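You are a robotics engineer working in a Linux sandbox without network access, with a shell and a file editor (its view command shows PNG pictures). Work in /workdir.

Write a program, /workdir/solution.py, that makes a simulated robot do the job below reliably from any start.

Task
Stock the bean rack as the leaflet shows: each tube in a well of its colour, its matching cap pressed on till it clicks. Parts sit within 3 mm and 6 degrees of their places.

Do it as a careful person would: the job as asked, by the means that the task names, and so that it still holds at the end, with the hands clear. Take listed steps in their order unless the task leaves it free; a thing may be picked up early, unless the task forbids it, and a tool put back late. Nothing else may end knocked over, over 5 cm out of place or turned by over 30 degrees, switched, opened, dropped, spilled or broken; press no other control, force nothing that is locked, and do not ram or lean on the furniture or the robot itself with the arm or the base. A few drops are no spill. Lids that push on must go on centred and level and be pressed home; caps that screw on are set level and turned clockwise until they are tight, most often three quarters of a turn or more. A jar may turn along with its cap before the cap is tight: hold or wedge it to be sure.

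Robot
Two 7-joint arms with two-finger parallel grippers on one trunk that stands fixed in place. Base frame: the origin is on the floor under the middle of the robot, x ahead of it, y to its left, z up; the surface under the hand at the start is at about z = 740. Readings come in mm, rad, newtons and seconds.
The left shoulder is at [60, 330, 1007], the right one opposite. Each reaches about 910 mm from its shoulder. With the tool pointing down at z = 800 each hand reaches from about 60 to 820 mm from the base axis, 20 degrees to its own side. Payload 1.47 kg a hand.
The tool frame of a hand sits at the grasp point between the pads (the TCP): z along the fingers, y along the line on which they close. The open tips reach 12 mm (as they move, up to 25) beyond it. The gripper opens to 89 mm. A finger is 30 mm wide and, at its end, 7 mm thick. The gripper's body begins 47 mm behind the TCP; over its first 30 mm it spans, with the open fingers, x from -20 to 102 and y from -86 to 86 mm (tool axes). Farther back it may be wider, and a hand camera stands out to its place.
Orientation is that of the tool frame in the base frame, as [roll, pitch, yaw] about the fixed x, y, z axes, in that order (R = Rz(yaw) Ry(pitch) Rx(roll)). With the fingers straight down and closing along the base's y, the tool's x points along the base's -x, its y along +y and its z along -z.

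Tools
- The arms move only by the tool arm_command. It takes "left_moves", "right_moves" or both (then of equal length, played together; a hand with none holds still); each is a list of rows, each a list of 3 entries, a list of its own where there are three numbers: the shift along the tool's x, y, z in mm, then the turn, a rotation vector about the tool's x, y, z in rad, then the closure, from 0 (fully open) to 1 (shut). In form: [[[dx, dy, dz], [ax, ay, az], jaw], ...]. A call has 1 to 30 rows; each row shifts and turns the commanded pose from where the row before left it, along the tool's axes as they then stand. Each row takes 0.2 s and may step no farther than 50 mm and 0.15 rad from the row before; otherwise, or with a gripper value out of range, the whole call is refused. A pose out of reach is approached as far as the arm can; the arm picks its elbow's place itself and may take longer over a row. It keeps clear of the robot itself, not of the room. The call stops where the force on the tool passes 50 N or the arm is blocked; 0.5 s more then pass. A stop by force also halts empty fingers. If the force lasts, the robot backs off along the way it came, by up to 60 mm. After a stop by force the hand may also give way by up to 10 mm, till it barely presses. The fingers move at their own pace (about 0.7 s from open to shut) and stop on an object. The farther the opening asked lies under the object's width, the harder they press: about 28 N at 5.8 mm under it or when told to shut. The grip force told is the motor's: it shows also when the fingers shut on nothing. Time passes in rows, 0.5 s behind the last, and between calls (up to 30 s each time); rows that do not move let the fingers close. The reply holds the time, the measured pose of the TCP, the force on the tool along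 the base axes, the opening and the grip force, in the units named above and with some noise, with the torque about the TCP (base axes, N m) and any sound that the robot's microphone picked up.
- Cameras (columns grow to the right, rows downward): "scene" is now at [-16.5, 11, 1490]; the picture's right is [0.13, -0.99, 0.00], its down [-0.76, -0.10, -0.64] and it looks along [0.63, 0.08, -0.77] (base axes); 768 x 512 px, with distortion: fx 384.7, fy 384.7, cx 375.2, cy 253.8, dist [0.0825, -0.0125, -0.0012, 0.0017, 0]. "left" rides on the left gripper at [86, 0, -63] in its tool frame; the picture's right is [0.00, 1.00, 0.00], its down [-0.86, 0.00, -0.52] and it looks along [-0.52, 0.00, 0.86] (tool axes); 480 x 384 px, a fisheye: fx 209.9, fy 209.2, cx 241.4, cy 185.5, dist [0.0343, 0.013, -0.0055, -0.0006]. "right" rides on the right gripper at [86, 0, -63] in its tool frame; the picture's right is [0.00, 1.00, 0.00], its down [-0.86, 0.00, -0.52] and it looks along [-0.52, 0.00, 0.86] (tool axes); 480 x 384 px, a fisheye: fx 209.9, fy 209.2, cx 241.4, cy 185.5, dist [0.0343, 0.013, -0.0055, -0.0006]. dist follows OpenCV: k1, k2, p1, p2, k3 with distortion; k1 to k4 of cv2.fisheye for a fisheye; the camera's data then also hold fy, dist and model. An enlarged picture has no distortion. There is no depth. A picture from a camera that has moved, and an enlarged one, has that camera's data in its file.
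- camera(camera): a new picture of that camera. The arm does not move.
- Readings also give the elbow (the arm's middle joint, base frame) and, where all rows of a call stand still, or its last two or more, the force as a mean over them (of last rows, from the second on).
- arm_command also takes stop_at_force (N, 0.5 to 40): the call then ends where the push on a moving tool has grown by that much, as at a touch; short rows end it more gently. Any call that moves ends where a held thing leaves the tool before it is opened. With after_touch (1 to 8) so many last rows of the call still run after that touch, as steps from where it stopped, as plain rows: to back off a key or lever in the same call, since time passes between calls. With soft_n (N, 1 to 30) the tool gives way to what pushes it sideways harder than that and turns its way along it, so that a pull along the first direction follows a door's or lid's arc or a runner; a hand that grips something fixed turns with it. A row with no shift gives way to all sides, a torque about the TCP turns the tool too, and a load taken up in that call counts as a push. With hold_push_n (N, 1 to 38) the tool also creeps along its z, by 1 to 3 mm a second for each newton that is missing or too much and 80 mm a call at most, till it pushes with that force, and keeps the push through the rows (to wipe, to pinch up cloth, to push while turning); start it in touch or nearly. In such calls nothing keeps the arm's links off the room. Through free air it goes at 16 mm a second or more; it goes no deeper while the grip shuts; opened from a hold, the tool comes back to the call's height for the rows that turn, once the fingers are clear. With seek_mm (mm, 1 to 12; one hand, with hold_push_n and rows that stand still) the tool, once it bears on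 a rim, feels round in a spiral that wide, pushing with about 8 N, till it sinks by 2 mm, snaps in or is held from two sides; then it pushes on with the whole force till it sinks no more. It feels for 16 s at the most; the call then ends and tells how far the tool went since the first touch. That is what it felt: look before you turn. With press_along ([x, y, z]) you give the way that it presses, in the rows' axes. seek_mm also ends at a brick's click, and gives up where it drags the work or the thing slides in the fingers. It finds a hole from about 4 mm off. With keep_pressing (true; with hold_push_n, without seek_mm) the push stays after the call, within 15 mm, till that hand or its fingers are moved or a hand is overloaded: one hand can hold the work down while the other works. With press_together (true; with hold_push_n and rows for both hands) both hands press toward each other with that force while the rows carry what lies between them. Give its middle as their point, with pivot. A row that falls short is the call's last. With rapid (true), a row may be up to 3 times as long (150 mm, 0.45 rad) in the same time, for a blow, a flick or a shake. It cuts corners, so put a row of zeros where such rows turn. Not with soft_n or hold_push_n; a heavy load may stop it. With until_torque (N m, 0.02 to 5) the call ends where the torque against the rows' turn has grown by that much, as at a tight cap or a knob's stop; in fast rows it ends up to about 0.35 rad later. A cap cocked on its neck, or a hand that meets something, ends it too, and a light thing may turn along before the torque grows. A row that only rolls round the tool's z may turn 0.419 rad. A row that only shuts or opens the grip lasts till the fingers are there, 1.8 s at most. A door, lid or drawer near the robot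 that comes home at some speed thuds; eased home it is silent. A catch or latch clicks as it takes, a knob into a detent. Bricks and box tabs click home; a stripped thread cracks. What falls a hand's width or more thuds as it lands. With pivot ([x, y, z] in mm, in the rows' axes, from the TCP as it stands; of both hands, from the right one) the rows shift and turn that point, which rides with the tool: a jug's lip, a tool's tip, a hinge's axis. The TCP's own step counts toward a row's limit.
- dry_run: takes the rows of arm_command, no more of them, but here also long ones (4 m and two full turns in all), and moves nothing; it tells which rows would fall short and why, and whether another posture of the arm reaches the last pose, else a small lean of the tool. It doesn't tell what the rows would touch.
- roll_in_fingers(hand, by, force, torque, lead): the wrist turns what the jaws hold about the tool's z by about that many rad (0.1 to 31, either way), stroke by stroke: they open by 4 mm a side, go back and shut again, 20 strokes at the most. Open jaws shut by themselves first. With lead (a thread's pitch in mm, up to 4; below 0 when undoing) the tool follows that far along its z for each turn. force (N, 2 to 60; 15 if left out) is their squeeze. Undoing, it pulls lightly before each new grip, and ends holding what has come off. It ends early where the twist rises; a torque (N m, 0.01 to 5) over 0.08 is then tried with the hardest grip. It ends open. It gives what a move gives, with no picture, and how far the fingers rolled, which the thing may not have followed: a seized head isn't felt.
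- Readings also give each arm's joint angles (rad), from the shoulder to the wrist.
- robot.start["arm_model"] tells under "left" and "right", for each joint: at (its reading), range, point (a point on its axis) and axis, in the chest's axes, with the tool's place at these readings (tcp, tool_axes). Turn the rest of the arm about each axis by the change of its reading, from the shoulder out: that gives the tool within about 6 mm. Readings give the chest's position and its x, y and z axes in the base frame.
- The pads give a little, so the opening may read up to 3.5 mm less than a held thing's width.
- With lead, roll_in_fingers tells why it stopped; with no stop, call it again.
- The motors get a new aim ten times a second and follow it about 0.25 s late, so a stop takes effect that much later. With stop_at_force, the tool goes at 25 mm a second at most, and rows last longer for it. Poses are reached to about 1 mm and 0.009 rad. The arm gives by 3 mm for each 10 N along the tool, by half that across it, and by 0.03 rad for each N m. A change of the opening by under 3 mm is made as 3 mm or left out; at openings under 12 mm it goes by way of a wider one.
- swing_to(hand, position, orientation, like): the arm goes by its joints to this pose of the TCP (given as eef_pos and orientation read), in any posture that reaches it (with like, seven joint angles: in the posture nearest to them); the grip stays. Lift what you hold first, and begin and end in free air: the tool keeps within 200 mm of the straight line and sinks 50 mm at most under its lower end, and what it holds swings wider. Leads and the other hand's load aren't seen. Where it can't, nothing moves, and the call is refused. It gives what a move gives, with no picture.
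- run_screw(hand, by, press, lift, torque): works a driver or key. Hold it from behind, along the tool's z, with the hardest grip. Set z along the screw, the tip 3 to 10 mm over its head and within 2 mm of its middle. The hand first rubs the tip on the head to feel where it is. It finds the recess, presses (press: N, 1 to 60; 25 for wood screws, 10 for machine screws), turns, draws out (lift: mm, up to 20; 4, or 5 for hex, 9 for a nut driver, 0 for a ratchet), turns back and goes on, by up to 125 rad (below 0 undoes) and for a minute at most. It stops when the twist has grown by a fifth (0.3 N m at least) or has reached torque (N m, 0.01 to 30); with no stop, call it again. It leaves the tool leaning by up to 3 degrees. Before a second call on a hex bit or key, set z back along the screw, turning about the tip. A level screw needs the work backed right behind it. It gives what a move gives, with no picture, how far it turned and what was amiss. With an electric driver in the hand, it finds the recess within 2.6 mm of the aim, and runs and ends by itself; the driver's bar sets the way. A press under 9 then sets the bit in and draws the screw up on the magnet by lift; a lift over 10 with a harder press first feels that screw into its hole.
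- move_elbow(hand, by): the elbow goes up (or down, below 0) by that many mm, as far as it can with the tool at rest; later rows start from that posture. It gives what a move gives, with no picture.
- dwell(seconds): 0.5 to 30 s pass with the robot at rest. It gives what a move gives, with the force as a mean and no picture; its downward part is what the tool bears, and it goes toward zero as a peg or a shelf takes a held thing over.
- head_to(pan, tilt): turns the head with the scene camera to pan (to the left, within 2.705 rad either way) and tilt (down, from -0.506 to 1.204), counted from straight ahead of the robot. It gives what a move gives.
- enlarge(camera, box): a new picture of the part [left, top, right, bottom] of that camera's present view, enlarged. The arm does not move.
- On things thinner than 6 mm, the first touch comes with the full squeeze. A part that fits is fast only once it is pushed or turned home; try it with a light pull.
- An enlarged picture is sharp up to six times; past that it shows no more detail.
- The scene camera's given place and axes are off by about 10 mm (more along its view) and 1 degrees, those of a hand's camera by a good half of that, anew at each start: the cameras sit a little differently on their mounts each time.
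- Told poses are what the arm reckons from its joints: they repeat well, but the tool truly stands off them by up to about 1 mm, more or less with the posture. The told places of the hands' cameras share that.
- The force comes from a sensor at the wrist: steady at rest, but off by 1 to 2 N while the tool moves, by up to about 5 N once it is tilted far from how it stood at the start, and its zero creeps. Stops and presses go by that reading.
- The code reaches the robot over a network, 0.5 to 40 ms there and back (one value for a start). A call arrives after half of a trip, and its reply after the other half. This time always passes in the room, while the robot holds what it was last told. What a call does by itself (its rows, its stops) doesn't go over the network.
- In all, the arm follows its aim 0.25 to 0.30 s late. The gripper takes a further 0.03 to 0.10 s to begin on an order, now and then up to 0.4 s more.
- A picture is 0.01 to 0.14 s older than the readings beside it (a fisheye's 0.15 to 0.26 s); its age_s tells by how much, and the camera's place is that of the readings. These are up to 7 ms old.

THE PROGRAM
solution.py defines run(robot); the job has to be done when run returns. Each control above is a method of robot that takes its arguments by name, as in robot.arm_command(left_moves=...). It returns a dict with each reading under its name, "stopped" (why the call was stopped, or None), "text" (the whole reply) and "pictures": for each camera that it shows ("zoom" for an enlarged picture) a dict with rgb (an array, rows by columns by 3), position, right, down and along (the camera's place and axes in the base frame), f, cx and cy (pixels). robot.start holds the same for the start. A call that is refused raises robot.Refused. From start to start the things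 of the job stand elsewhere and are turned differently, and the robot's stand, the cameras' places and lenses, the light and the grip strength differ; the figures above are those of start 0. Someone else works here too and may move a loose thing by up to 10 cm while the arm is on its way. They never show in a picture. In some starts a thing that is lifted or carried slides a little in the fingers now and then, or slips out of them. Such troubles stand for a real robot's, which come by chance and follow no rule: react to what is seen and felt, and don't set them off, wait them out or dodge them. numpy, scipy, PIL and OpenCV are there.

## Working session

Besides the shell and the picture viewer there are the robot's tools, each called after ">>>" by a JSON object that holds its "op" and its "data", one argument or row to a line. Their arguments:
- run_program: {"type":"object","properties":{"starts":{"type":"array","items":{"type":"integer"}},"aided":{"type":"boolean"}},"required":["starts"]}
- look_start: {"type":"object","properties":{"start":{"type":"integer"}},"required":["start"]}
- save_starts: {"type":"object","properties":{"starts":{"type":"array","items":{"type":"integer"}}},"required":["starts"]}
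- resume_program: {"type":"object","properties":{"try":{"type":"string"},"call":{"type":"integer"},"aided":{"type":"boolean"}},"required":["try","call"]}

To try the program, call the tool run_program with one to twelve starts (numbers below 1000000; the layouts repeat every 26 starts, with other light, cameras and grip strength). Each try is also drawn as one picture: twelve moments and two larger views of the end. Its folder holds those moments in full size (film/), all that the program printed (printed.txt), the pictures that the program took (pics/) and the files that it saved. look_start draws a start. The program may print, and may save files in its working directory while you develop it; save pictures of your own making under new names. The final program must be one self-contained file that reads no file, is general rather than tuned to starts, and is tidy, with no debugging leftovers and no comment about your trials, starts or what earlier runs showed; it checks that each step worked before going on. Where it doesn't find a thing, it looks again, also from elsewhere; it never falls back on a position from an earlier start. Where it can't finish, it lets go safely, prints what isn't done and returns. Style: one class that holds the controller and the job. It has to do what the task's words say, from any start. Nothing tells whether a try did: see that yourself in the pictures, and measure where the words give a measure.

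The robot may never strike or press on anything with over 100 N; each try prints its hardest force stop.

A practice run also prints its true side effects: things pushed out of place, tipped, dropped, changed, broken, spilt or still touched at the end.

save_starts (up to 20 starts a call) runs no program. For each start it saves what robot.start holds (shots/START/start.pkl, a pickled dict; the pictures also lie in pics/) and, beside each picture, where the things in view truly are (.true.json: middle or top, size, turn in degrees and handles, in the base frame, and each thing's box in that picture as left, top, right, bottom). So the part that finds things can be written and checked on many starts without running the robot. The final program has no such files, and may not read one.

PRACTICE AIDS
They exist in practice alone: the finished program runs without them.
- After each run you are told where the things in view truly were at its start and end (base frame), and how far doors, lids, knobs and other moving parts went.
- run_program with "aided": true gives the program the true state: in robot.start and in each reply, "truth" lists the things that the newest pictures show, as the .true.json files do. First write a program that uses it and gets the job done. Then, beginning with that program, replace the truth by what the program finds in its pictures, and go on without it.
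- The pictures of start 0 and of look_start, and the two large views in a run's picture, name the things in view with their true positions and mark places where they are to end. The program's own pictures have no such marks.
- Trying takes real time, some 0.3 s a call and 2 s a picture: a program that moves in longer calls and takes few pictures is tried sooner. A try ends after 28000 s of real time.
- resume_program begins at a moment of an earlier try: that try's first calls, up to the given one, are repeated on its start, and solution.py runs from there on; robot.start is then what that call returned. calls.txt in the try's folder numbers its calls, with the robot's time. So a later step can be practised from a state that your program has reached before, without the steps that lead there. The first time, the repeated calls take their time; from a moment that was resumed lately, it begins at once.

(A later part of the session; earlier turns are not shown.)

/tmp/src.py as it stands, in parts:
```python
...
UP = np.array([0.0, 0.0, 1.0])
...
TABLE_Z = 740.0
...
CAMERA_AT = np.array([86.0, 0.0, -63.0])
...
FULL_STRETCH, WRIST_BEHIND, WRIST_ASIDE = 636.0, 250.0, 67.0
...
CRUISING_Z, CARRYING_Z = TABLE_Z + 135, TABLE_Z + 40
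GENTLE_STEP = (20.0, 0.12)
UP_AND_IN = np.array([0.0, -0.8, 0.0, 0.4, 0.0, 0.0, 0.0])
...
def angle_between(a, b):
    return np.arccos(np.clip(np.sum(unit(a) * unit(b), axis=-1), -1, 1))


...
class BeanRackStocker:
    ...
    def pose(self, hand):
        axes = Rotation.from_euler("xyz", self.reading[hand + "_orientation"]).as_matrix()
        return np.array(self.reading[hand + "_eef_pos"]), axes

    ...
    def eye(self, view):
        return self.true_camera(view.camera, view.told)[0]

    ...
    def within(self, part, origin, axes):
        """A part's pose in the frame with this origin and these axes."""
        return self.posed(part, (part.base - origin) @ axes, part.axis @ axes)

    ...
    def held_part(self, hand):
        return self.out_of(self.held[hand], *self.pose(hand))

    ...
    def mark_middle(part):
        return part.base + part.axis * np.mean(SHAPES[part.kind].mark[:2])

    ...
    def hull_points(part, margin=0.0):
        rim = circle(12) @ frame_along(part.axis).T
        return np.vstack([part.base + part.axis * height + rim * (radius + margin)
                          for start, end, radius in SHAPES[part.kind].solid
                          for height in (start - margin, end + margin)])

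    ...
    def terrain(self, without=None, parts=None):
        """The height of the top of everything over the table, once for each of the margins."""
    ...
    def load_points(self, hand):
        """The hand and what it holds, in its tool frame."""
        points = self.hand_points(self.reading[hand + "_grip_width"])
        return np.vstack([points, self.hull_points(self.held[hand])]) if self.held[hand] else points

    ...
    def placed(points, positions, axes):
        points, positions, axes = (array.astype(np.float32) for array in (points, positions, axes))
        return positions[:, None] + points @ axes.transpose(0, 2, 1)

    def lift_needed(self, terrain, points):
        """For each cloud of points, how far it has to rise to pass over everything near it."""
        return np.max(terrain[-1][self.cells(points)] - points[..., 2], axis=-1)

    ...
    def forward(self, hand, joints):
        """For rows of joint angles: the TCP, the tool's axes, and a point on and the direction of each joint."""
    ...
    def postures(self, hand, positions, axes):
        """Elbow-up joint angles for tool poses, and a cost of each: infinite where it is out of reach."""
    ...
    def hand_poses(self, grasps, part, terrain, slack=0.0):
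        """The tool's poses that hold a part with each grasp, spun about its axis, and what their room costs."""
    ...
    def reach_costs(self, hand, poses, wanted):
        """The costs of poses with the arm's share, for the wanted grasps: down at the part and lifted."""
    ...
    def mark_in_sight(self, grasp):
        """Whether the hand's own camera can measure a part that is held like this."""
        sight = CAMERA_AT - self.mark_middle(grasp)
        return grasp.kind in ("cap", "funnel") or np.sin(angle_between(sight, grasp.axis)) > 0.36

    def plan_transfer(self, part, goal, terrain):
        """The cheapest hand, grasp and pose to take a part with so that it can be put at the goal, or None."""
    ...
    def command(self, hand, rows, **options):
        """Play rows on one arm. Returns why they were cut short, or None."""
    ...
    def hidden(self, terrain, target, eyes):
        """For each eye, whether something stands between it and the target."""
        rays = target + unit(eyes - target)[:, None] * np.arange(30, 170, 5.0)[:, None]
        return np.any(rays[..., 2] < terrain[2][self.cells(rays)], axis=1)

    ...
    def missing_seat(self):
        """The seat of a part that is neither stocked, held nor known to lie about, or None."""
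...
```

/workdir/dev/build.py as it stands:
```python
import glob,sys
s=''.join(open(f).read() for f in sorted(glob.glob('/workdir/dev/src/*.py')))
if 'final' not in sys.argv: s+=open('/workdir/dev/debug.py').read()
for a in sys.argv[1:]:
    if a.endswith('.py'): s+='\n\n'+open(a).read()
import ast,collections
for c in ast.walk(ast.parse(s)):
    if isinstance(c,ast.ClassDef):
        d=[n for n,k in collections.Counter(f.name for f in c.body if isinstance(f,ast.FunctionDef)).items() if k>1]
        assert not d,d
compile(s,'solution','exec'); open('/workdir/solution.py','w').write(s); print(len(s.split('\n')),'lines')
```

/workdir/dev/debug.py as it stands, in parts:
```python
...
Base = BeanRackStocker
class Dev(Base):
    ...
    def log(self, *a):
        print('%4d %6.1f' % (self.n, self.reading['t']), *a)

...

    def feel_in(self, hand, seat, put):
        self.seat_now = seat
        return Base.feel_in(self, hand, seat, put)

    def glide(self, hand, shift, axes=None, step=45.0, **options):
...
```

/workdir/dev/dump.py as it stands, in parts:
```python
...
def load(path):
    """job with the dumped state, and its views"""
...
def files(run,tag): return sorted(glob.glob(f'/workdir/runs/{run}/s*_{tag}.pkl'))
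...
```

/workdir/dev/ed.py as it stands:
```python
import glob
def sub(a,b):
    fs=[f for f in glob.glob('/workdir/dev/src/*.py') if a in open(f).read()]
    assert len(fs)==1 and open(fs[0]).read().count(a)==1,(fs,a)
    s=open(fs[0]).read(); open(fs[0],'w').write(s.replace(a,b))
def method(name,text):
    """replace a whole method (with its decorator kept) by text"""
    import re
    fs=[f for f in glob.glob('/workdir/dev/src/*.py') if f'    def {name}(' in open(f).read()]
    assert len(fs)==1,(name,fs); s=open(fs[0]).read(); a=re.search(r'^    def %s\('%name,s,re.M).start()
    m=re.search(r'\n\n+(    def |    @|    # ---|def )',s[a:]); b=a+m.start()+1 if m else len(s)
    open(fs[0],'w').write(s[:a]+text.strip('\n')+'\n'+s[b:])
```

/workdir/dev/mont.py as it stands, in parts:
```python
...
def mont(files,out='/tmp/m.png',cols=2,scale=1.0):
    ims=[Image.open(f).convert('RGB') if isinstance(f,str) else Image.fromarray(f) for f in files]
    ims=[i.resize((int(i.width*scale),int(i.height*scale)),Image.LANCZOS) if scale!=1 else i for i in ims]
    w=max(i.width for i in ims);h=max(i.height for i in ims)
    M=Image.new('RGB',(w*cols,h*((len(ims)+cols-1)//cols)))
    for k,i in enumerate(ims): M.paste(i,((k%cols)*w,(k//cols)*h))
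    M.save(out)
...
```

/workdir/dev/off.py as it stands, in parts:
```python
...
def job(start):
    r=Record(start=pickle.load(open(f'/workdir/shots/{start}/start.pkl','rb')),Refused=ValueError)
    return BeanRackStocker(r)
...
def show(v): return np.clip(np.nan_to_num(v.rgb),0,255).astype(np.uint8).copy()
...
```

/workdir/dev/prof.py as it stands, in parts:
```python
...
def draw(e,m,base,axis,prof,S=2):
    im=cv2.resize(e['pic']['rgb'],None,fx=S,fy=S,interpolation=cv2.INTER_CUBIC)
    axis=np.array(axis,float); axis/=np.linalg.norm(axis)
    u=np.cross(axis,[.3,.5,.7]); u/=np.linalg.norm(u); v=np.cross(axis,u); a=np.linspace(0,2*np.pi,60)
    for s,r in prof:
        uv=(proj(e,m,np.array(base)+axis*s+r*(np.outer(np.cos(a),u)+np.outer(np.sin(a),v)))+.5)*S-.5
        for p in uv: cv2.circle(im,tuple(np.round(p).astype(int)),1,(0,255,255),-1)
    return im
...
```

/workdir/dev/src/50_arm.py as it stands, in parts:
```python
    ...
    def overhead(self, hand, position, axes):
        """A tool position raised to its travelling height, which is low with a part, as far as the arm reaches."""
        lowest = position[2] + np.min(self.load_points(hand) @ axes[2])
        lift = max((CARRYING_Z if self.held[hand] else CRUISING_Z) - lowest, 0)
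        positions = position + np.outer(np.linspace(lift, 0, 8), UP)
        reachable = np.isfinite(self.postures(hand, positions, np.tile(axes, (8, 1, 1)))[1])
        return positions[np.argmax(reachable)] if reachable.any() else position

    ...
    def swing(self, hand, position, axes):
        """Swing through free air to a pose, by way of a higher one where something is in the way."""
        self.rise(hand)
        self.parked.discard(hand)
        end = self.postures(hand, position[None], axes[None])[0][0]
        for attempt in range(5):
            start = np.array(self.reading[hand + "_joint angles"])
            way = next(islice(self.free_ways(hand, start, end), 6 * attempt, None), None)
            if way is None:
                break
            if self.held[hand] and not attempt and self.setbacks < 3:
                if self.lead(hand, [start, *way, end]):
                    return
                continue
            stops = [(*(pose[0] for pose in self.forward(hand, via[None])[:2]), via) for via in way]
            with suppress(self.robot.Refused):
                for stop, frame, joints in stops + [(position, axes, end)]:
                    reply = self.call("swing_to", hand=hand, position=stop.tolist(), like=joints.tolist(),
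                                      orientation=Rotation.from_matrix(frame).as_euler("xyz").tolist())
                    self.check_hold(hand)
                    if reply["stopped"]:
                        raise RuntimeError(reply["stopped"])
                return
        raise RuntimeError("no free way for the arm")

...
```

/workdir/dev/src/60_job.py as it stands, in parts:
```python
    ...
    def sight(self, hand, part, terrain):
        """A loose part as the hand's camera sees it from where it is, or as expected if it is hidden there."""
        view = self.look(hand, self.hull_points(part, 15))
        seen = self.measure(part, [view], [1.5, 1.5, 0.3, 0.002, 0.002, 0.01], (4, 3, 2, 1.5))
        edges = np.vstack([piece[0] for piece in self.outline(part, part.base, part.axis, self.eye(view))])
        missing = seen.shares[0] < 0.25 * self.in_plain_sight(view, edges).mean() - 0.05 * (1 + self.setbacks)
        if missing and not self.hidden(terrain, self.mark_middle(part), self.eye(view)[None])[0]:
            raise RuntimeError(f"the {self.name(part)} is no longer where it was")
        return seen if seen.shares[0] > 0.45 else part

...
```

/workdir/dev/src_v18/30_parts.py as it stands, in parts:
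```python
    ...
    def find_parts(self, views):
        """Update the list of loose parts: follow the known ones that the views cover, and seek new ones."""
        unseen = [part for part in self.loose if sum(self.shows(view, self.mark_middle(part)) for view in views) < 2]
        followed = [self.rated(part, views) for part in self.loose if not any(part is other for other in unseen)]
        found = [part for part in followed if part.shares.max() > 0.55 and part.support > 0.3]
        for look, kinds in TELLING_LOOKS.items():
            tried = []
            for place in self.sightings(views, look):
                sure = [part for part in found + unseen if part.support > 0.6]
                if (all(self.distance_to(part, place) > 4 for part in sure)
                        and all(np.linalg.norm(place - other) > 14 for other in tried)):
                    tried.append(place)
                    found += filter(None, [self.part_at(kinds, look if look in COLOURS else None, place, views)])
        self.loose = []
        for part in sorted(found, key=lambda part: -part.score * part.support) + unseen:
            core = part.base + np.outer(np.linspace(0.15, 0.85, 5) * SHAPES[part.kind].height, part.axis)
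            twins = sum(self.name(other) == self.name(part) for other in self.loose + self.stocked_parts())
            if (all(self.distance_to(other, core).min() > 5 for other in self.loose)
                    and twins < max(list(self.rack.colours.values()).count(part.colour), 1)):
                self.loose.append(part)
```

```bash
cd /workdir && sed -n '/===== tube 6 try 0/,/===== tube 7 try 1/p' runs/032_start78/out.txt | cut -c1-190
```

```text
 729  798.2 ===== tube 6 try 0 cpu 159 rss 387
 741  808.1 inspect left red tube [725.7 225.  750.7] t44.3 sh[0.93 0.97] moved [-0.3 -0.   0. ] 7
 741  808.1 take left cost 9.9 lean 55 tilt 11 lift 57 base [-22.9   0.   38.6] -> [430. -90. 740.] [0. 0. 1.]
 745  814.3     sight red tube [725.8 225.2 750.7] t44.3 sh[0.84] dtool [ 0.09 -0.17  0.04] dang 0.0
 749  818.4     sight red tube [725.8 225.2 750.7] t44.3 sh[0.] dtool [0. 0. 0.] dang 0.0
 749  818.4 FAIL tube 6 the red tube is no longer where it was
Setback: the red tube is no longer where it was
 758  823.6     rack scene [ 0.15 -0.01] h -0.04 [0.98]
 785  844.0 survey 7 + 9 boards 2 9 cpu 192 rss 396
 785  844.0 ===== tube 6 try 1 cpu 192 rss 396
 798  881.5 inspect left red tube [725.7 225.2 750.7] t44.2 sh[0.97 0.97] moved [-1.5  1.   0.1] 7
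 798  881.5 take left cost 10.2 lean 55 tilt 11 lift 57 base [-22.9   0.   38.6] -> [420. -90. 740.] [0. 0. 1.]
 802  887.1     sight red tube [726.1 225.4 750.6] t44.2 sh[0.84] dtool [ 0.4  -0.23  0.1 ] dang 0.0
 807  892.1     sight red tube [726.1 225.4 750.6] t44.2 sh[0.] dtool [0. 0. 0.] dang 0.0
 807  892.1 FAIL tube 6 the red tube is no longer where it was
Setback: the red tube is no longer where it was
 816  897.4     rack scene [-0.    0.01] h -0.03 [0.98]
 843  916.4 survey 7 + 9 boards 2 9 cpu 224 rss 396
 843  916.4 ===== tube 6 try 2 cpu 224 rss 396
 856  953.5 inspect left red tube [725.7 225.3 750.7] t44.2 sh[0.96 0.97] moved [-1.3  0.8  0.1] 7
 856  953.5 take left cost 10.9 lean 55 tilt 11 lift 57 base [-22.9   0.   38.6] -> [420. -90. 740.] [0. 0. 1.]
 860  959.3     sight red tube [725.8 225.5 750.6] t44.2 sh[0.84] dtool [ 0.17 -0.18  0.05] dang 0.0
 865  964.9     sight red tube [725.8 225.5 750.6] t44.2 sh[0.] dtool [0. 0. 0.] dang 0.0
 865  964.9 FAIL tube 6 the red tube is no longer where it was
Setback: the red tube is no longer where it was
 874  970.0     rack scene [ 0.01 -0.01] h -0.04 [0.98]
 901  988.3 survey 7 + 9 boards 2 9 cpu 255 rss 396
 901  988.3 ===== tube 6 try 3 cpu 255 rss 396
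 914 1022.6 inspect left red tube [725.8 225.3 750.7] t44.2 sh[0.97 0.91] moved [-0.5  0.4 -0. ] 7
 914 1022.6 take left cost 10.9 lean 55 tilt 11 lift 57 base [-22.9   0.   38.6] -> [420. -90. 740.] [0. 0. 1.]
 918 1028.6     sight red tube [725.9 225.3 750.6] t44.2 sh[0.86] dtool [ 0.05 -0.03  0.03] dang 0.0
 922 1032.8     sight red tube [725.9 225.3 750.6] t44.2 sh[0.] dtool [0. 0. 0.] dang 0.0
 922 1032.8 FAIL tube 6 the red tube is no longer where it was
Setback: the red tube is no longer where it was
 931 1037.9     rack scene [0.01 0.01] h -0.03 [0.98]
 958 1056.1 survey 7 + 9 boards 2 9 cpu 289 rss 396
 958 1056.1 ===== tube 6 try 4 cpu 289 rss 396
 971 1090.7 inspect left red tube [725.4 225.4 750.7] t44.6 sh[0.97 0.97] moved [-1.6  0.6  0.4] 7
 971 1090.7 take left cost 11.6 lean 55 tilt 10 lift 58 base [-22.9   0.   38.6] -> [420. -90. 740.] [0. 0. 1.]
 975 1096.4     sight red tube [725.9 225.4 750.7] t44.6 sh[0.84] dtool [ 0.47 -0.03  0.13] dang 0.0
 979 1100.6     sight red tube [725.9 225.4 750.7] t44.6 sh[0.] dtool [0. 0. 0.] dang 0.0
 982 1105.2    held [-22.82  -0.    38.28] w 29.5
 987 1112.0     measure_held red tube [420.  -89.7 780.4] t0.2 sh[0.] dtool [ 0.  0. -0.] dang 0.0
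 989 1113.1     measure_held red tube [420.  -89.7 780.4] t0.2 sh[0. 0.] dtool [ 0.  0. -0.] dang 0.0
 991 1117.8     set_down [402.  -90.9 781.5] [-0.4, 0.4, 1.4] True
1005 1132.8 inspect left red tube [421.4 -90.9 740. ] t0.0 sh[0.83 0.82] moved [ 1.4 -0.9  0. ] 7
1005 1132.8 take left cost 1.2 lean 10 tilt 10 lift 39 base [-12.2   0.   91.5] -> [552.  63. 750.] [0. 0. 1.]
1009 1139.3     sight red tube [421.3 -90.6 740. ] t0.0 sh[0.82] dtool [-0.33  0.1  -0.06] dang 0.0
1013 1142.1     sight red tube [421.5 -90.3 740. ] t0.0 sh[0.84] dtool [-0.28 -0.15 -0.08] dang 0.0
1016 1146.6    held [-12.41  -0.    91.4 ] w 29.5
1021 1152.4     measure_held red tube [552.7  61.2 829.4] t0.2 sh[0.48] dtool [1.53 0.05 0.22] dang 0.0
1023 1153.5     measure_held red tube [552.7  61.2 829.3] t0.3 sh[0.55 0.07] dtool [1.58 0.06 0.29] dang 0.1
1023 1153.5     SLID from red tube [552.4  62.8 829.3] t0.2 to red tube [554.2  55.2 827.6] t6.0
1027 1158.5     measure_held red tube [552.2  62.3 825.3] t0.3 sh[0.83] dtool [ 0.78 -0.08  2.69] dang 0.3
1029 1159.5     measure_held red tube [552.5  62.6 824.7] t0.3 sh[0.83 0.71] dtool [ 0.37 -0.12  3.29] dang 0.3
1029 1159.5     SLID from red tube [552.9  63.1 827.9] t0.0 to red tube [553.5  63.4 822.5] t0.2
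1034 1168.6     measure_held red tube [551.9  62.6 824.3] t0.4 sh[0.98] dtool [ 0.13 -0.04 -0.34] dang 0.2
1036 1169.7     rack left [-0.2   0.03] h 0.53 [0.95]
1042 1173.0     measure_held red tube [552.8  63.  786. ] t0.5 sh[0.98] dtool [-0.07 -0.22 -0.31] dang 0.1
1042 1173.0     rack left [-0.14 -0.32] h 0.28 [0.79]
1048 1181.4     tap tube from [-0.62  0.67] at [-0.52  0.77 11.39] tool [ 0.77 -0.52] False [1.0, -0.1, 0.0] [0.02, 0.15, -0.02]
1049 1184.1     tap tube from [-0.52  0.77] at [-0.32  1.37  0.59] tool [ 1.37 -0.32] True [1.0, -0.1, 0.9] [0.02, 0.12, -0.01]
1056 1187.9     rack left [0.17 0.12] h 0.09 [0.75]
1056 1187.9     seen_at red tube [552.1  62.6 750.2] t0.0 sh[0.92] dtool [ 0.08 -0.17 -0.22] dang 0.0
1056 1187.9 ===== tube 7 try 0 cpu 299 rss 396
1068 1201.8 inspect left blue tube [724.6 440.7 755.3] t90.0 sh[0.93 0.91] moved [-0.8 -0.5  0. ] 6
1068 1201.8 take left cost 0.5 lean -90 tilt 0 lift 39 base [28.   0.  11.8] -> [469. -90. 755.] [-1.  0.  0.]
1072 1211.3     sight blue tube [724.7 440.4 755.3] t90.0 sh[0.91] dtool [ 0.27 -0.14  0.03] dang 0.0
1080 1217.4     sight blue tube [724.6 440.5 755.3] t90.0 sh[0.] dtool [-0.03  0.09 -0.  ] dang 0.0
1080 1217.4 FAIL tube 7 the blue tube is no longer where it was
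Setback: the blue tube is no longer where it was
1090 1224.4     rack scene [0.14 0.17] h -0.01 [0.99]
1117 1244.4 survey 6 + 10 boards 2 9 cpu 335 rss 396
1117 1244.4 ===== tube 7 try 1 cpu 335 rss 396
```

```bash
cd /workdir && sed -n '1,/===== tube 3/p' runs/032_start86/out.txt | cut -c1-190 | head -40;  sed -n '1,/===== tube 3/p' runs/032_start90/out.txt | cut -c1-190 | head -60; grep -h " lead " runs/032*/out.txt | awk '$11>195' | cut -c1-70
```

```text
  64   46.5 calibrated [599.79 -16.46 740.  ] 91.6 {'scene': array([ 1.25, -1.28, -1.25,  4.29,  1.11,  2.78]), 'left': array([ -0.59,  -1.4 ,   7.79,  10.93, -11.16,   1.98]), 'right': arra
  72   50.9     rack scene [0.04 0.02] h -0.13 [0.88]
  99   72.8 survey 16 + 0 boards 2 9 cpu 54 rss 386
       green cap [ 742.8 -418.1  747. ] t22.8 sh[0.91 0.95 0.95]
       green cap [ 676.6 -420.1  747.6] t25.0 sh[0.93 0.93 0.93]
       red cap [ 768.7 -195.5  746. ] t19.6 sh[0.85 0.99 0.99]
       red cap [ 584.5 -195.7  747.5] t24.7 sh[0.95 0.83 0.95]
       blue cap [ 653.9 -266.4  750. ] t0.0 sh[0.99 0.92 0.99]
       blue cap [ 755.8 -353.6  750. ] t0.0 sh[0.84 1.   0.91]
       red cap [ 672.6 -355.5  750. ] t0.0 sh[0.96 0.99 0.91]
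       funnel [ 492.6 -306.7  740. ] t0.0 sh[0.73 0.68 0.73]
       red tube [ 581.3 -343.   829.7] t47.8 sh[0.59 0.   0.41]
       red tube [637.7 383.1 755.3] t90.0 sh[0.79 0.81 0.94]
       green tube [526.8 305.7 755.3] t90.0 sh[0.91 0.88 0.9 ]
       blue tube [759.3 389.8 755.3] t90.0 sh[0.69 0.79 0.79]
       blue tube [519.2 378.1 755.3] t90.0 sh[0.76 0.76 0.79]
       red tube [791.2 308.2 755.3] t90.0 sh[0.79 0.76 0.88]
       mister [559.7 233.  750. ] t0.0 sh[0.9  0.79 0.81]
       green tube [632.4 284.5 750. ] t0.0 sh[0.81 0.84 0.82]
  99   72.8 rack move [0. 0. 0.] 0.0 at [599.83 -16.44 740.  ] 91.6
  99   72.8 ===== tube 0 try 0 cpu 56 rss 386
 111  111.5 FAIL tube 0 the red tube is no longer where it was
Setback: the red tube is no longer where it was
 119  118.8     rack scene [-0.    0.01] h -0.14 [0.89]
 146  139.0 survey 16 + 0 boards 2 9 cpu 100 rss 404
       green cap [ 743.3 -418.2  747. ] t22.8 sh[0.9  0.95 0.96]
       green cap [ 677.1 -420.1  747.9] t25.9 sh[0.93 0.95 0.92]
       red cap [ 769.3 -195.3  746. ] t19.5 sh[0.8  0.99 0.98]
       blue cap [ 654.4 -266.5  750. ] t0.0 sh[0.95 0.97 0.98]
       blue cap [ 756.5 -353.7  750. ] t0.0 sh[0.84 1.   0.9 ]
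       red cap [ 585.1 -195.7  747.7] t25.3 sh[0.85 0.91 0.97]
       red cap [ 673.  -355.6  750. ] t0.0 sh[0.96 1.   0.96]
       funnel [ 492.7 -306.6  740. ] t0.0 sh[0.75 0.71 0.68]
       blue tube [518.9 377.1 755.3] t90.0 sh[0.9  0.78 0.9 ]
       red tube [637.2 383.  755.3] t90.0 sh[0.91 0.84 0.96]
       blue tube [758.9 389.7 755.3] t90.0 sh[0.72 0.84 0.91]
       green tube [526.8 304.7 755.3] t90.0 sh[0.91 0.97 0.91]
       red tube [791.4 309.  755.3] t90.0 sh[0.81 0.84 0.87]
       mister [559.7 232.7 750. ] t0.0 sh[0.88 0.83 0.84]
       green tube [632.4 284.4 750. ] t0.0 sh[0.82 0.82 0.82]
  64   47.4 calibrated [684.41 -11.26 740.  ] -165.7 {'scene': array([  3.29,  -2.29, -12.78,  18.28,  11.48,  13.51]), 'left': array([-4.96, -2.59,  2.15,  4.16,  0.92, -6.4 ]), 'right': ar
  72   51.7     rack scene [-0.03  0.12] h -0.05 [0.92]
  99   73.6 survey 16 + 0 boards 2 9 cpu 51 rss 411
       red cap [ 601.1 -360.9  746.9] t22.4 sh[0.27 0.96 0.97]
       green cap [ 826.3 -346.7  747.2] t23.7 sh[0.35 0.93 0.98]
       green cap [ 713.2 -378.   746.5] t21.0 sh[0.27 0.96 0.87]
       red cap [ 641.9 -144.9  747.4] t24.4 sh[0.46 0.86 0.96]
       red cap [ 722.1 -258.5  750. ] t0.0 sh[0.33 0.97 0.97]
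       blue cap [ 546.8 -275.5  740. ] t0.0 sh[0.86 0.85 0.45]
       blue cap [ 703.5 -156.6  750. ] t0.0 sh[0.5  0.73 0.97]
       funnel [ 632.1 -268.9  750. ] t0.0 sh[0.37 0.65 0.59]
       red tube [581.7 334.5 755.3] t90.0 sh[0.24 0.94 0.91]
       red tube [806.  177.3 755.3] t90.0 sh[0.35 0.96 0.79]
       blue tube [818.4 434.6 755.3] t90.0 sh[0.44 0.82 0.91]
       mister [607.4 234.4 750. ] t0.0 sh[0.14 0.75 0.93]
       blue tube [835.2 343.9 755.3] t90.0 sh[0.24 0.78 0.74]
       green tube [724.5 415.6 750. ] t0.0 sh[0.15 0.84 0.71]
       red tube [761.5 269.8 750. ] t0.0 sh[0.15 0.79 0.79]
       green tube [654.3 348.6 750. ] t0.0 sh[0.16 0.79 0.76]
  99   73.6 rack move [0. 0. 0.] 0.0 at [684.38 -11.14 740.  ] -165.5
  99   73.6 ===== tube 0 try 0 cpu 52 rss 411
 112  113.7 inspect left red tube [760.8 269.1 750. ] t0.0 sh[0.76 0.77] moved [-0.7 -0.7  0. ] 16
 112  113.7 take left cost 1.8 lean 20 tilt 20 lift 39 base [-23.9   0.   88.4] -> [770. -18. 768.] [0. 0. 1.]
 116  122.7     sight red tube [760.  268.9 750. ] t0.0 sh[0.65] dtool [-0.77  0.24 -0.28] dang 0.0
 119  124.8     sight red tube [760.  268.9 750. ] t0.0 sh[0.65] dtool [-0.02 -0.09 -0.  ] dang 0.0
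 122  129.3    held [-23.57  -0.    88.34] w 29.6
 122  129.3 FAIL tube 0 the red tube cannot be put down as it is held
Setback: the red tube cannot be put down as it is held
 123  134.7     lead True 2 dt 5.4 z 44 40 52 40 err [-0.8  0.2 -1. ] dq [-0.38 -0.    0.37  0.01 -0.02 -0.01  0.01]
 125  135.7     measure_held red tube [429.8   0.5 778.4] t0.3 sh[0.77] dtool [-0.23 -0.22  0.25] dang 0.2
 127  140.4     set_down [424.4   5.5 831.3] [0.8, -0.3, -0.5] True
 137  146.8     rack scene [-0.02 -0.  ] h -0.04 [0.92]
 164  168.7 survey 16 + 0 boards 2 9 cpu 93 rss 413
       green cap [ 826.1 -346.8  747.3] t23.8 sh[0.33 0.96 0.96]
       green cap [ 713.  -378.   746.6] t21.5 sh[0.21 0.96 0.82]
       red cap [ 600.9 -360.7  747. ] t22.7 sh[0.24 0.92 0.95]
       red cap [ 641.3 -144.7  747.5] t24.5 sh[0.28 0.81 0.96]
       red cap [ 721.9 -258.5  750. ] t0.0 sh[0.35 0.97 0.97]
       blue cap [ 546.6 -276.8  740. ] t0.0 sh[0.29 0.96 0.74]
       blue cap [ 703.6 -156.8  750. ] t0.0 sh[0.47 0.78 0.91]
       funnel [ 631.9 -269.1  750. ] t0.0 sh[0.38 0.66 0.65]
       red tube [429.4  -2.7 740. ] t0.0 sh[0.63 0.   0.85]
       red tube [581.5 334.4 755.3] t90.0 sh[0.21 0.91 0.91]
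       red tube [805.5 177.1 755.3] t90.0 sh[0.22 0.96 0.82]
       mister [607.2 234.1 750. ] t0.0 sh[0.15 0.79 0.93]
       blue tube [818.  434.4 755.3] t90.0 sh[0.46 0.81 0.94]
       blue tube [834.8 344.  755.3] t90.0 sh[0.24 0.79 0.78]
       green tube [724.2 415.3 750. ] t0.0 sh[0.16 0.85 0.74]
       green tube [654.2 348.2 750. ] t0.0 sh[0.19 0.84 0.74]
 164  168.7 ===== tube 0 try 1 cpu 93 rss 413
 176  207.1 inspect right red tube [431.   -0.6 740. ] t0.0 sh[0.82 0.8 ] moved [1.6 2.1 0. ] 16
 176  207.1 take right cost 1.3 lean 20 tilt 20 lift 39 base [-23.9   0.   88.4] -> [770. -18. 768.] [0. 0. 1.]
 180  214.5     sight red tube [430.8  -0.8 740. ] t0.0 sh[0.78] dtool [-0.25  0.14 -0.09] dang 0.0
 184  217.2     sight red tube [430.9  -0.7 740. ] t0.0 sh[0.75] dtool [ 0.13 -0.1   0.06] dang 0.0
 187  221.7    held [-24.15   0.    89.01] w 29.9
 188  226.2     lead True 2 dt 4.5 z 40 40 76 73 err [ 0.06 -0.39 -0.61] dq [-0.06 -0.    0.12  0.01 -0.11 -0.01  0.04]
 190  227.2     measure_held red tube [770.4 -17.9 812.7] t0.7 sh[0.77] dtool [ 0.3  -0.22  0.14] dang 0.3
 192  228.3     rack right [-0.08 -0.81] h 0.37 [0.96]
 198  230.4     measure_held red tube [770.2 -19.1 803.9] t0.8 sh[0.75] dtool [ 0.05  0.32 -0.14] dang 0.2
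 198  230.4     rack right [-0.33 -0.47] h -0.07 [0.82]
 189  210.6     lead True 4 dt 8.6 z 52 40 248 40 err [ 0.53 -0.4  -0.
 364  400.0     lead True 4 dt 5.8 z 41 41 217 154 err [-1.67  0.93 -0
 581  626.1     lead True 4 dt 3.6 z 40 40 204 158 err [1.2  0.06 0.2 
1485 1694.4     lead True 4 dt 5.2 z 39 39 211 140 err [ 1.27 -1.42  1
 668  706.7     lead True 4 dt 4.3 z 40 40 206 135 err [ 1.37 -0.23  0
 787  849.7     lead True 4 dt 5.6 z 40 40 254 135 err [0.06 0.16 0.1 
 863  946.9     lead True 4 dt 4.7 z 71 71 234 158 err [-1.22  1.17  0
 920 1005.9     lead True 4 dt 5.3 z 40 40 204 158 err [-0.07 -0.68 -0
 988 1076.2     lead True 4 dt 5.6 z 40 40 214 158 err [ 0.8  -1.78 -0
1086 1192.2     lead True 4 dt 5.2 z 39 39 221 140 err [0.23 0.33 1.25
1167 1294.0     lead True 4 dt 4.6 z 41 41 220 140 err [0.22 0.76 0.76
 919  990.6     lead True 4 dt 4.5 z 39 39 204 158 err [ 0.11  1.25 -0
1043 1140.5     lead True 4 dt 6.9 z 40 40 286 140 err [-0.21 -2.47 -1
1093 1198.6     lead True 4 dt 4.5 z 43 43 197 140 err [ 0.21 -0.66  0
 377  438.1     lead True 4 dt 6.4 z 42 42 226 84 err [1.91 0.59 0.68]
 453  533.0     lead True 4 dt 4.0 z 40 40 202 154 err [ 0.21  0.63 -0
 645  735.2     lead True 4 dt 9.8 z 40 40 215 40 err [1.35 0.85 0.65]
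 806  931.1     lead True 4 dt 5.6 z 41 41 218 90 err [ 0.14 -0.3   0.
 857  995.3     lead True 4 dt 10.1 z 40 40 233 49 err [-0.27 -0.74  0
 924 1082.8     lead True 4 dt 9.2 z 41 41 386 90 err [ 0.09 -0.01 -1.
1037 1223.8     lead True 4 dt 6.1 z 40 40 222 90 err [ 0.75  0.91 -0.
1088 1284.3     lead True 4 dt 10.7 z 41 40 219 40 err [-0.3   1.3   1
1183 1388.6     lead True 4 dt 8.8 z 41 40 202 40 err [ 0.95 -0.15 -1.
1405 1657.2     lead True 4 dt 4.7 z 40 40 231 155 err [-0.73 -1.26 -0
1471 1731.4     lead True 4 dt 5.9 z 43 43 197 140 err [-0.2   0.71 -0
1553 1829.1     lead True 4 dt 4.7 z 40 40 198 140 err [ 0.97  0.13 -0
 352  377.0     lead True 4 dt 7.0 z 40 40 201 153 err [ 2.05 -1.16 -0
 638  672.6     lead True 4 dt 8.7 z 57 40 207 40 err [-0.38 -1.   -1.
1066 1175.6     lead True 4 dt 4.7 z 40 40 218 155 err [-0.05  0.81 -0
 543  667.9     lead True 4 dt 6.3 z 40 40 232 154 err [ 0.29 -0.79 -1
 672  802.1     lead True 4 dt 4.9 z 40 40 201 158 err [0.11 0.55 0.11
1321 1595.3     lead True 3 dt 5.2 z 39 39 257 158 err [0.27 0.96 1.09
1388 1670.2     lead True 4 dt 8.2 z 41 41 223 41 err [0.06 1.32 0.48]
1482 1775.2     lead True 4 dt 4.6 z 41 41 222 158 err [ 0.54 -0.69  0
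1578 1885.4     lead True 4 dt 6.8 z 40 40 251 140 err [0.66 0.84 0.01
1632 1947.3     lead True 4 dt 5.3 z 40 40 213 140 err [1.29 0.82 0.54
```

```bash
cd /workdir/dev && cat > t42.py <<'E'
from dump import *
J,V=load(files('032_start90','fail')[0])
h=J.held['left']; print(h)
seat=J.seat('tube',0); T=J.terrain()
for slack in (0,6):
    P=J.hand_poses([h],seat,T,slack)
    print(P.grades,P.costs,P.lifts)
    print(J.reach_costs('left',P,np.array([True])))
J2,V=load(files('032_start90','inspect')[0])
part=min(J2.loose,key=lambda p:np.linalg.norm(p.base-[760,269,750]))
plan=J2.plan_transfer(part,seat,J2.terrain(without=part)); print(plan)
P=J2.hand_poses([plan.grasp],seat,J2.terrain(without=part))
print(P.grades,P.costs,P.lifts); print(J2.reach_costs('left',P,np.array([True])))
E
python3 t42.py; ls /workdir/shots
```

```text
namespace(kind='tube', colour='red', base=array([-23.57,  -0.  ,  88.34]), axis=array([ 0.34, -0.  , -0.94]), width=30.0)
[[4 4 4 4 4 4 4 4 4 4 4 4 4 4 4 4 4 4 4 4 4 4 4 4]] [[0.3 0.3 0.3 0.3 0.3 0.3 0.3 0.3 0.3 0.3 0.3 0.3 0.3 0.3 0.3 0.3 0.3 0.3 0.3 0.3 0.3 0.3 0.3 0.3]] [[44.8 44.8 44.8 44.8 44.8 44.8 44.8 44.8 44.8 44.8 44.8 44.8 44.8 44.8 44.8 44.8 44.8 44.8 44.8 44.8 44.8 44.8 44.8 44.8]]
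[[inf inf inf inf inf inf inf inf inf inf inf inf inf inf inf inf inf inf inf inf inf inf inf inf]]
[[4 4 4 4 4 4 4 4 4 4 4 4 4 4 4 4 4 4 4 4 4 4 4 4]] [[0.3 0.3 0.3 0.3 0.3 0.3 0.3 0.3 0.3 0.3 0.3 0.3 0.3 0.3 0.3 0.3 0.3 0.3 0.3 0.3 0.3 0.3 0.3 0.3]] [[44.8 44.8 44.8 44.8 44.8 44.8 44.8 44.8 44.8 44.8 44.8 44.8 44.8 44.8 44.8 44.8 44.8 44.8 44.8 44.8 44.8 44.8 44.8 44.8]]
[[inf inf inf inf inf inf inf inf inf inf inf inf inf inf inf inf inf inf inf inf inf inf inf inf]]
namespace(hand='left', cost=np.float64(1.7501835300733977), grasp=namespace(kind='tube', colour='red', base=array([-23.94,   0.  ,  88.35]), axis=array([ 0.34,  0.  , -0.94]), width=30.0, cost=np.float64(0.0)), position=array([753.09, 268.91, 841.21]), axes=array([[ 0.94,  0.03,  0.34],
       [ 0.02, -1.  ,  0.01],
       [ 0.34, -0.  , -0.94]]), lift=np.float64(39.0), part=namespace(kind='tube', colour='red', base=array([760.81, 269.11, 750.  ]), axis=array([-0.,  0.,  1.]), shares=array([0.76, 0.77]), score=np.float64(422.88674094809585), support=np.float64(0.7651515151515151)), goal=namespace(kind='tube', colour='red', base=array([769.81, -18.  , 768.  ]), axis=array([0., 0., 1.])))
[[4 4 4 4 4 4 4 4 4 4 4 4 4 4 4 4 4 4 4 4 4 4 4 4]] [[0.3 0.3 0.3 0.3 0.3 0.3 0.3 0.3 0.3 0.3 0.3 0.3 0.3 0.3 0.3 0.3 0.3 0.3 0.3 0.3 0.3 0.3 0.3 0.3]] [[44.8 44.8 44.8 44.8 44.8 44.8 44.8 44.8 44.8 44.8 44.8 44.8 44.8 44.8 44.8 44.8 44.8 44.8 44.8 44.8 44.8 44.8 44.8 44.8]]
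[[ inf  inf  inf  inf  inf  inf  inf  inf  inf  inf 1.44  inf  inf  inf  inf  inf  inf  inf  inf  inf  inf  inf  inf  inf]]
0
1
10
11
12
2
3
4
5
6
7
8
9
```

```bash
cd /workdir/dev && cat > t43.py <<'E'
from dump import *
J=job(0)
q=np.tile([0,0.5,0,1,0,1,0.],(15,1)); q[:,3]=np.linspace(0,1.4,15)
P=J.forward('left',q)[2]
print(np.c_[q[:,3],np.linalg.norm(P[:,5]-P[:,0],axis=1)]); print(J.robot.start['arm_model']['left']['range'])
E
python3 t43.py; grep -n "FULL_STRETCH" src/*
```

```text
[[  0.   635.98]
 [  0.1  641.59]
 [  0.2  645.61]
 [  0.3  648.02]
 [  0.4  648.83]
 [  0.5  648.03]
 [  0.6  645.62]
 [  0.7  641.6 ]
 [  0.8  636.  ]
 [  0.9  628.81]
 [  1.   620.07]
 [  1.1  609.79]
 [  1.2  598.  ]
 [  1.3  584.72]
 [  1.4  570.  ]]
[[-3.05433, 3.05433], [-2.02458, 2.05949], [-3.05433, 3.05433], [-0.05236, 3.15905], [-3.05433, 3.05433], [-1.65806, 3.10669], [-3.05433, 3.05433]]
src/00_head.py:92:FULL_STRETCH, WRIST_BEHIND, WRIST_ASIDE = 636.0, 250.0, 67.0
src/40_plan.py:121:        fine = (np.abs(error).max(axis=1) < 0.01) & (room > 0.2) & (stretch < FULL_STRETCH) & (crossing < 240)
src/40_plan.py:198:        return np.where(distances < FULL_STRETCH + WRIST_ASIDE, poses.costs, np.inf).min(axis=1)
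```

```bash
cd /workdir/dev && python3 - <<'E'
from ed import *
sub('''        fine = (np.abs(error).max(axis=1) < 0.01) & (room > 0.2) & (stretch < FULL_STRETCH) & (crossing < 240)
        return joints, np.where(fine & (joints[:, 5] > 0.15) & (np.abs(joints[:, 4]) < 1.7), costs, np.inf)
''','''        spare = np.min([room - 0.2, (FULL_STRETCH - stretch) / 100, (240 - crossing) / 200,
                        joints[:, 5] - 0.15, 1.7 - np.abs(joints[:, 4])], axis=0)
        reserve = 0.04 if self.held[hand] else 0.0
        return joints, np.where((np.abs(error).max(axis=1) < 0.01) & (spare + reserve > 0), costs, np.inf)
''')
method("lead", '''
    def lead(self, hand, end, detour):
        """Carry a part gently to a posture, just over what is in the way. Returns whether it has arrived."""
        path = np.linspace(self.reading[hand + "_joint angles"], end, 400)
        path += np.outer(np.sin(np.linspace(0, np.pi, len(path))), detour * UP_AND_IN)
        positions, axes = self.forward(hand, path)[:2]
        needed = self.lift_needed(self.terrain(), self.placed(self.load_points(hand), positions, axes)) + 6
        run = np.cumsum([0, *np.linalg.norm(np.diff(positions, axis=0), axis=1)])
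        lifts = np.max(needed - np.abs(run[:, None] - run), axis=1, initial=0)
        positions, axes = np.vstack([positions[0], positions + np.outer(lifts, UP)]), np.vstack([axes[:1], axes])
        if lifts.max() > 170 or np.isinf(self.postures(hand, positions[10::10], axes[10::10])[1]).any():
            return False

        def steps(picks):
            shifts = np.einsum("ni,nij->nj", np.diff(positions[picks], axis=0), axes[picks[:-1]])
            return shifts, Rotation.from_matrix(axes[picks[:-1]].transpose(0, 2, 1) @ axes[picks[1:]]).as_rotvec()

        progress = np.cumsum([0, *np.max(np.linalg.norm(steps(np.arange(len(axes))), axis=2).T / GENTLE_STEP, axis=1)])
        picks = np.searchsorted(progress, np.linspace(0, progress[-1], int(progress[-1]) + 2))
        rows = [[shift.tolist(), spin.tolist(), self.jaw[hand]] for shift, spin in zip(*steps(picks))]
        if stopped := self.command(hand, rows):
            raise RuntimeError(stopped)
        position, frame = self.pose(hand)
        return np.linalg.norm(position - positions[-1]) < 10 and np.abs(frame - axes[-1]).max() < 0.05
''')
E
```

```text
(no output)
```

```bash
cd /workdir/dev && python3 - <<'E'
from ed import *
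method("lead", '''
    def follow(self, hand, positions, axes):
        """Move the tool in gentle rows along close poses, the first of which stands for its present one."""
        def steps(picks):
            shifts = np.einsum("ni,nij->nj", np.diff(positions[picks], axis=0), axes[picks[:-1]])
            return shifts, Rotation.from_matrix(axes[picks[:-1]].transpose(0, 2, 1) @ axes[picks[1:]]).as_rotvec()

        progress = np.cumsum([0, *np.max(np.linalg.norm(steps(np.arange(len(axes))), axis=2).T / GENTLE_STEP, axis=1)])
        picks = np.searchsorted(progress, np.linspace(0, progress[-1], int(progress[-1]) + 2))
        rows = [[shift.tolist(), spin.tolist(), self.jaw[hand]] for shift, spin in zip(*steps(picks))]
        if stopped := self.command(hand, rows):
            raise RuntimeError(stopped)

    def lead(self, hand, end, detour):
        """Carry a part to a posture, just over what is in the way. Returns whether it has arrived."""
        path = np.linspace(self.reading[hand + "_joint angles"], end, 400)
        path += np.outer(np.sin(np.linspace(0, np.pi, len(path))), detour * UP_AND_IN)
        positions, axes = self.forward(hand, path)[:2]
        needed = self.lift_needed(self.terrain(), self.placed(self.load_points(hand), positions, axes))
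        covered = np.cumsum([0, *np.linalg.norm(np.diff(positions, axis=0), axis=1)])
        lifts = np.max(needed + 4 - np.abs(covered[:, None] - covered), axis=1, initial=0)
        positions[:, 2] += lifts
        if lifts.max() > 170 or np.isinf(self.postures(hand, positions[10::10], axes[10::10])[1]).any():
            return False
        self.glide(hand, UP * lifts[0], step=GENTLE_STEP[0])
        self.follow(hand, positions, axes)
        position, frame = self.pose(hand)
        return np.linalg.norm(position - positions[-1]) < 10 and np.abs(frame - axes[-1]).max() < 0.05
''')
sub('''            if self.held[hand] and not attempt and self.setbacks < 3:
                if self.lead(hand, [start, *way, end]):
                    return
                continue
''','')
sub('''        end = self.postures(hand, position[None], axes[None])[0][0]
''','''        end = self.postures(hand, position[None], axes[None])[0][0]
        if self.held[hand] and self.setbacks < 3 and any(self.lead(hand, end, detour) for detour in (0, 0.1, 0.25)):
            return
''')
sub('''        """A tool position raised to its travelling height, which is low with a part, as far as the arm reaches."""
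        lowest = position[2] + np.min(self.load_points(hand) @ axes[2])
        lift = max((CARRYING_Z if self.held[hand] else CRUISING_Z) - lowest, 0)
''','''        """A tool position raised to its travelling height, or as far towards that as the arm reaches.

        A part is carried low, so that it cannot fall far, as long as the places of all others are known.
        """
        height = CARRYING_Z if self.held[hand] and not self.missing_seat() else CRUISING_Z
        lift = max(height - position[2] - np.min(self.load_points(hand) @ axes[2]), 0)
''')
sub('''        if missing and not self.hidden(terrain, self.mark_middle(part), self.eye(view)[None])[0]:
''','''        hidden = self.hidden(terrain, self.mark_middle(part), self.eye(view)[None])[0]
        if missing and not hidden and self.mark_in_sight(self.within(part, *self.pose(hand))):
''')
sub('''        for part in sorted(found, key=lambda part: -part.score * part.support) + unseen:
''','''        found.sort(key=lambda part: -part.score * part.support)
        for part in sorted(found + unseen, key=lambda part: part.support < 0.6):
''')
s=open('debug.py').read()
a=s.index("    def lead(self"); b=s.index("    def feel_in(self")
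s=s[:a]+'''    def follow(self, hand, P, A):
        t = self.reading['t']
        z = self.placed(self.hull_points(self.held[hand]), P, A)[..., 2].min(axis=1) - TABLE_Z
        try:
            Base.follow(self, hand, P, A)
        finally:
            self.log('    follow', 'dt %.1f' % (self.reading['t'] - t), 'z %.0f %.0f %.0f %.0f' % (z[0], z.min(), z.max(), z[-1]), 'err', self.pose(hand)[0] - P[-1], 'at', self.pose(hand)[0], 'q3 %.2f' % self.reading[hand + '_joint angles'][2])

    def lead(self, hand, end, detour):
        r = Base.lead(self, hand, end, detour)
        if not r:
            self.log('    lead False', detour)
        return r

'''+s[b:]
open('debug.py','w').write(s)
E
python3 build.py; awk 'length>120{print FILENAME": "FNR}' src/*.py
cat > t44.py <<'E'
from dump import *
f=[f for f in files('032_start78','sight') if 's0749' in f][0]
J,V=load(f)
part=min(J.loose,key=lambda p:np.linalg.norm(p.base-[725,225,750]))
g=J.within(part,*J.pose('left')); print(np.sin(angle_between(CAMERA_AT-J.mark_middle(g),g.axis)))
ims=[]
for f in [f,files('032_start78','sight')[0].replace(files('032_start78','sight')[0][-15:-10],'s0745')]+[f for f in files('032_start78','held') if f[-14:-9] in('s1021','s1027','s1034')]:
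    J,V=load(f); im=show(V[0]); draw(J,V[0],im,J.held_part('left') if J.held['left'] else part); ims.append(cv2.resize(im,None,fx=500/max(im.shape),fy=500/max(im.shape),interpolation=cv2.INTER_AREA))
mont(ims,cols=3)
E
python3 t44.py
```

```text
2052 lines
0.3218453344655418
```

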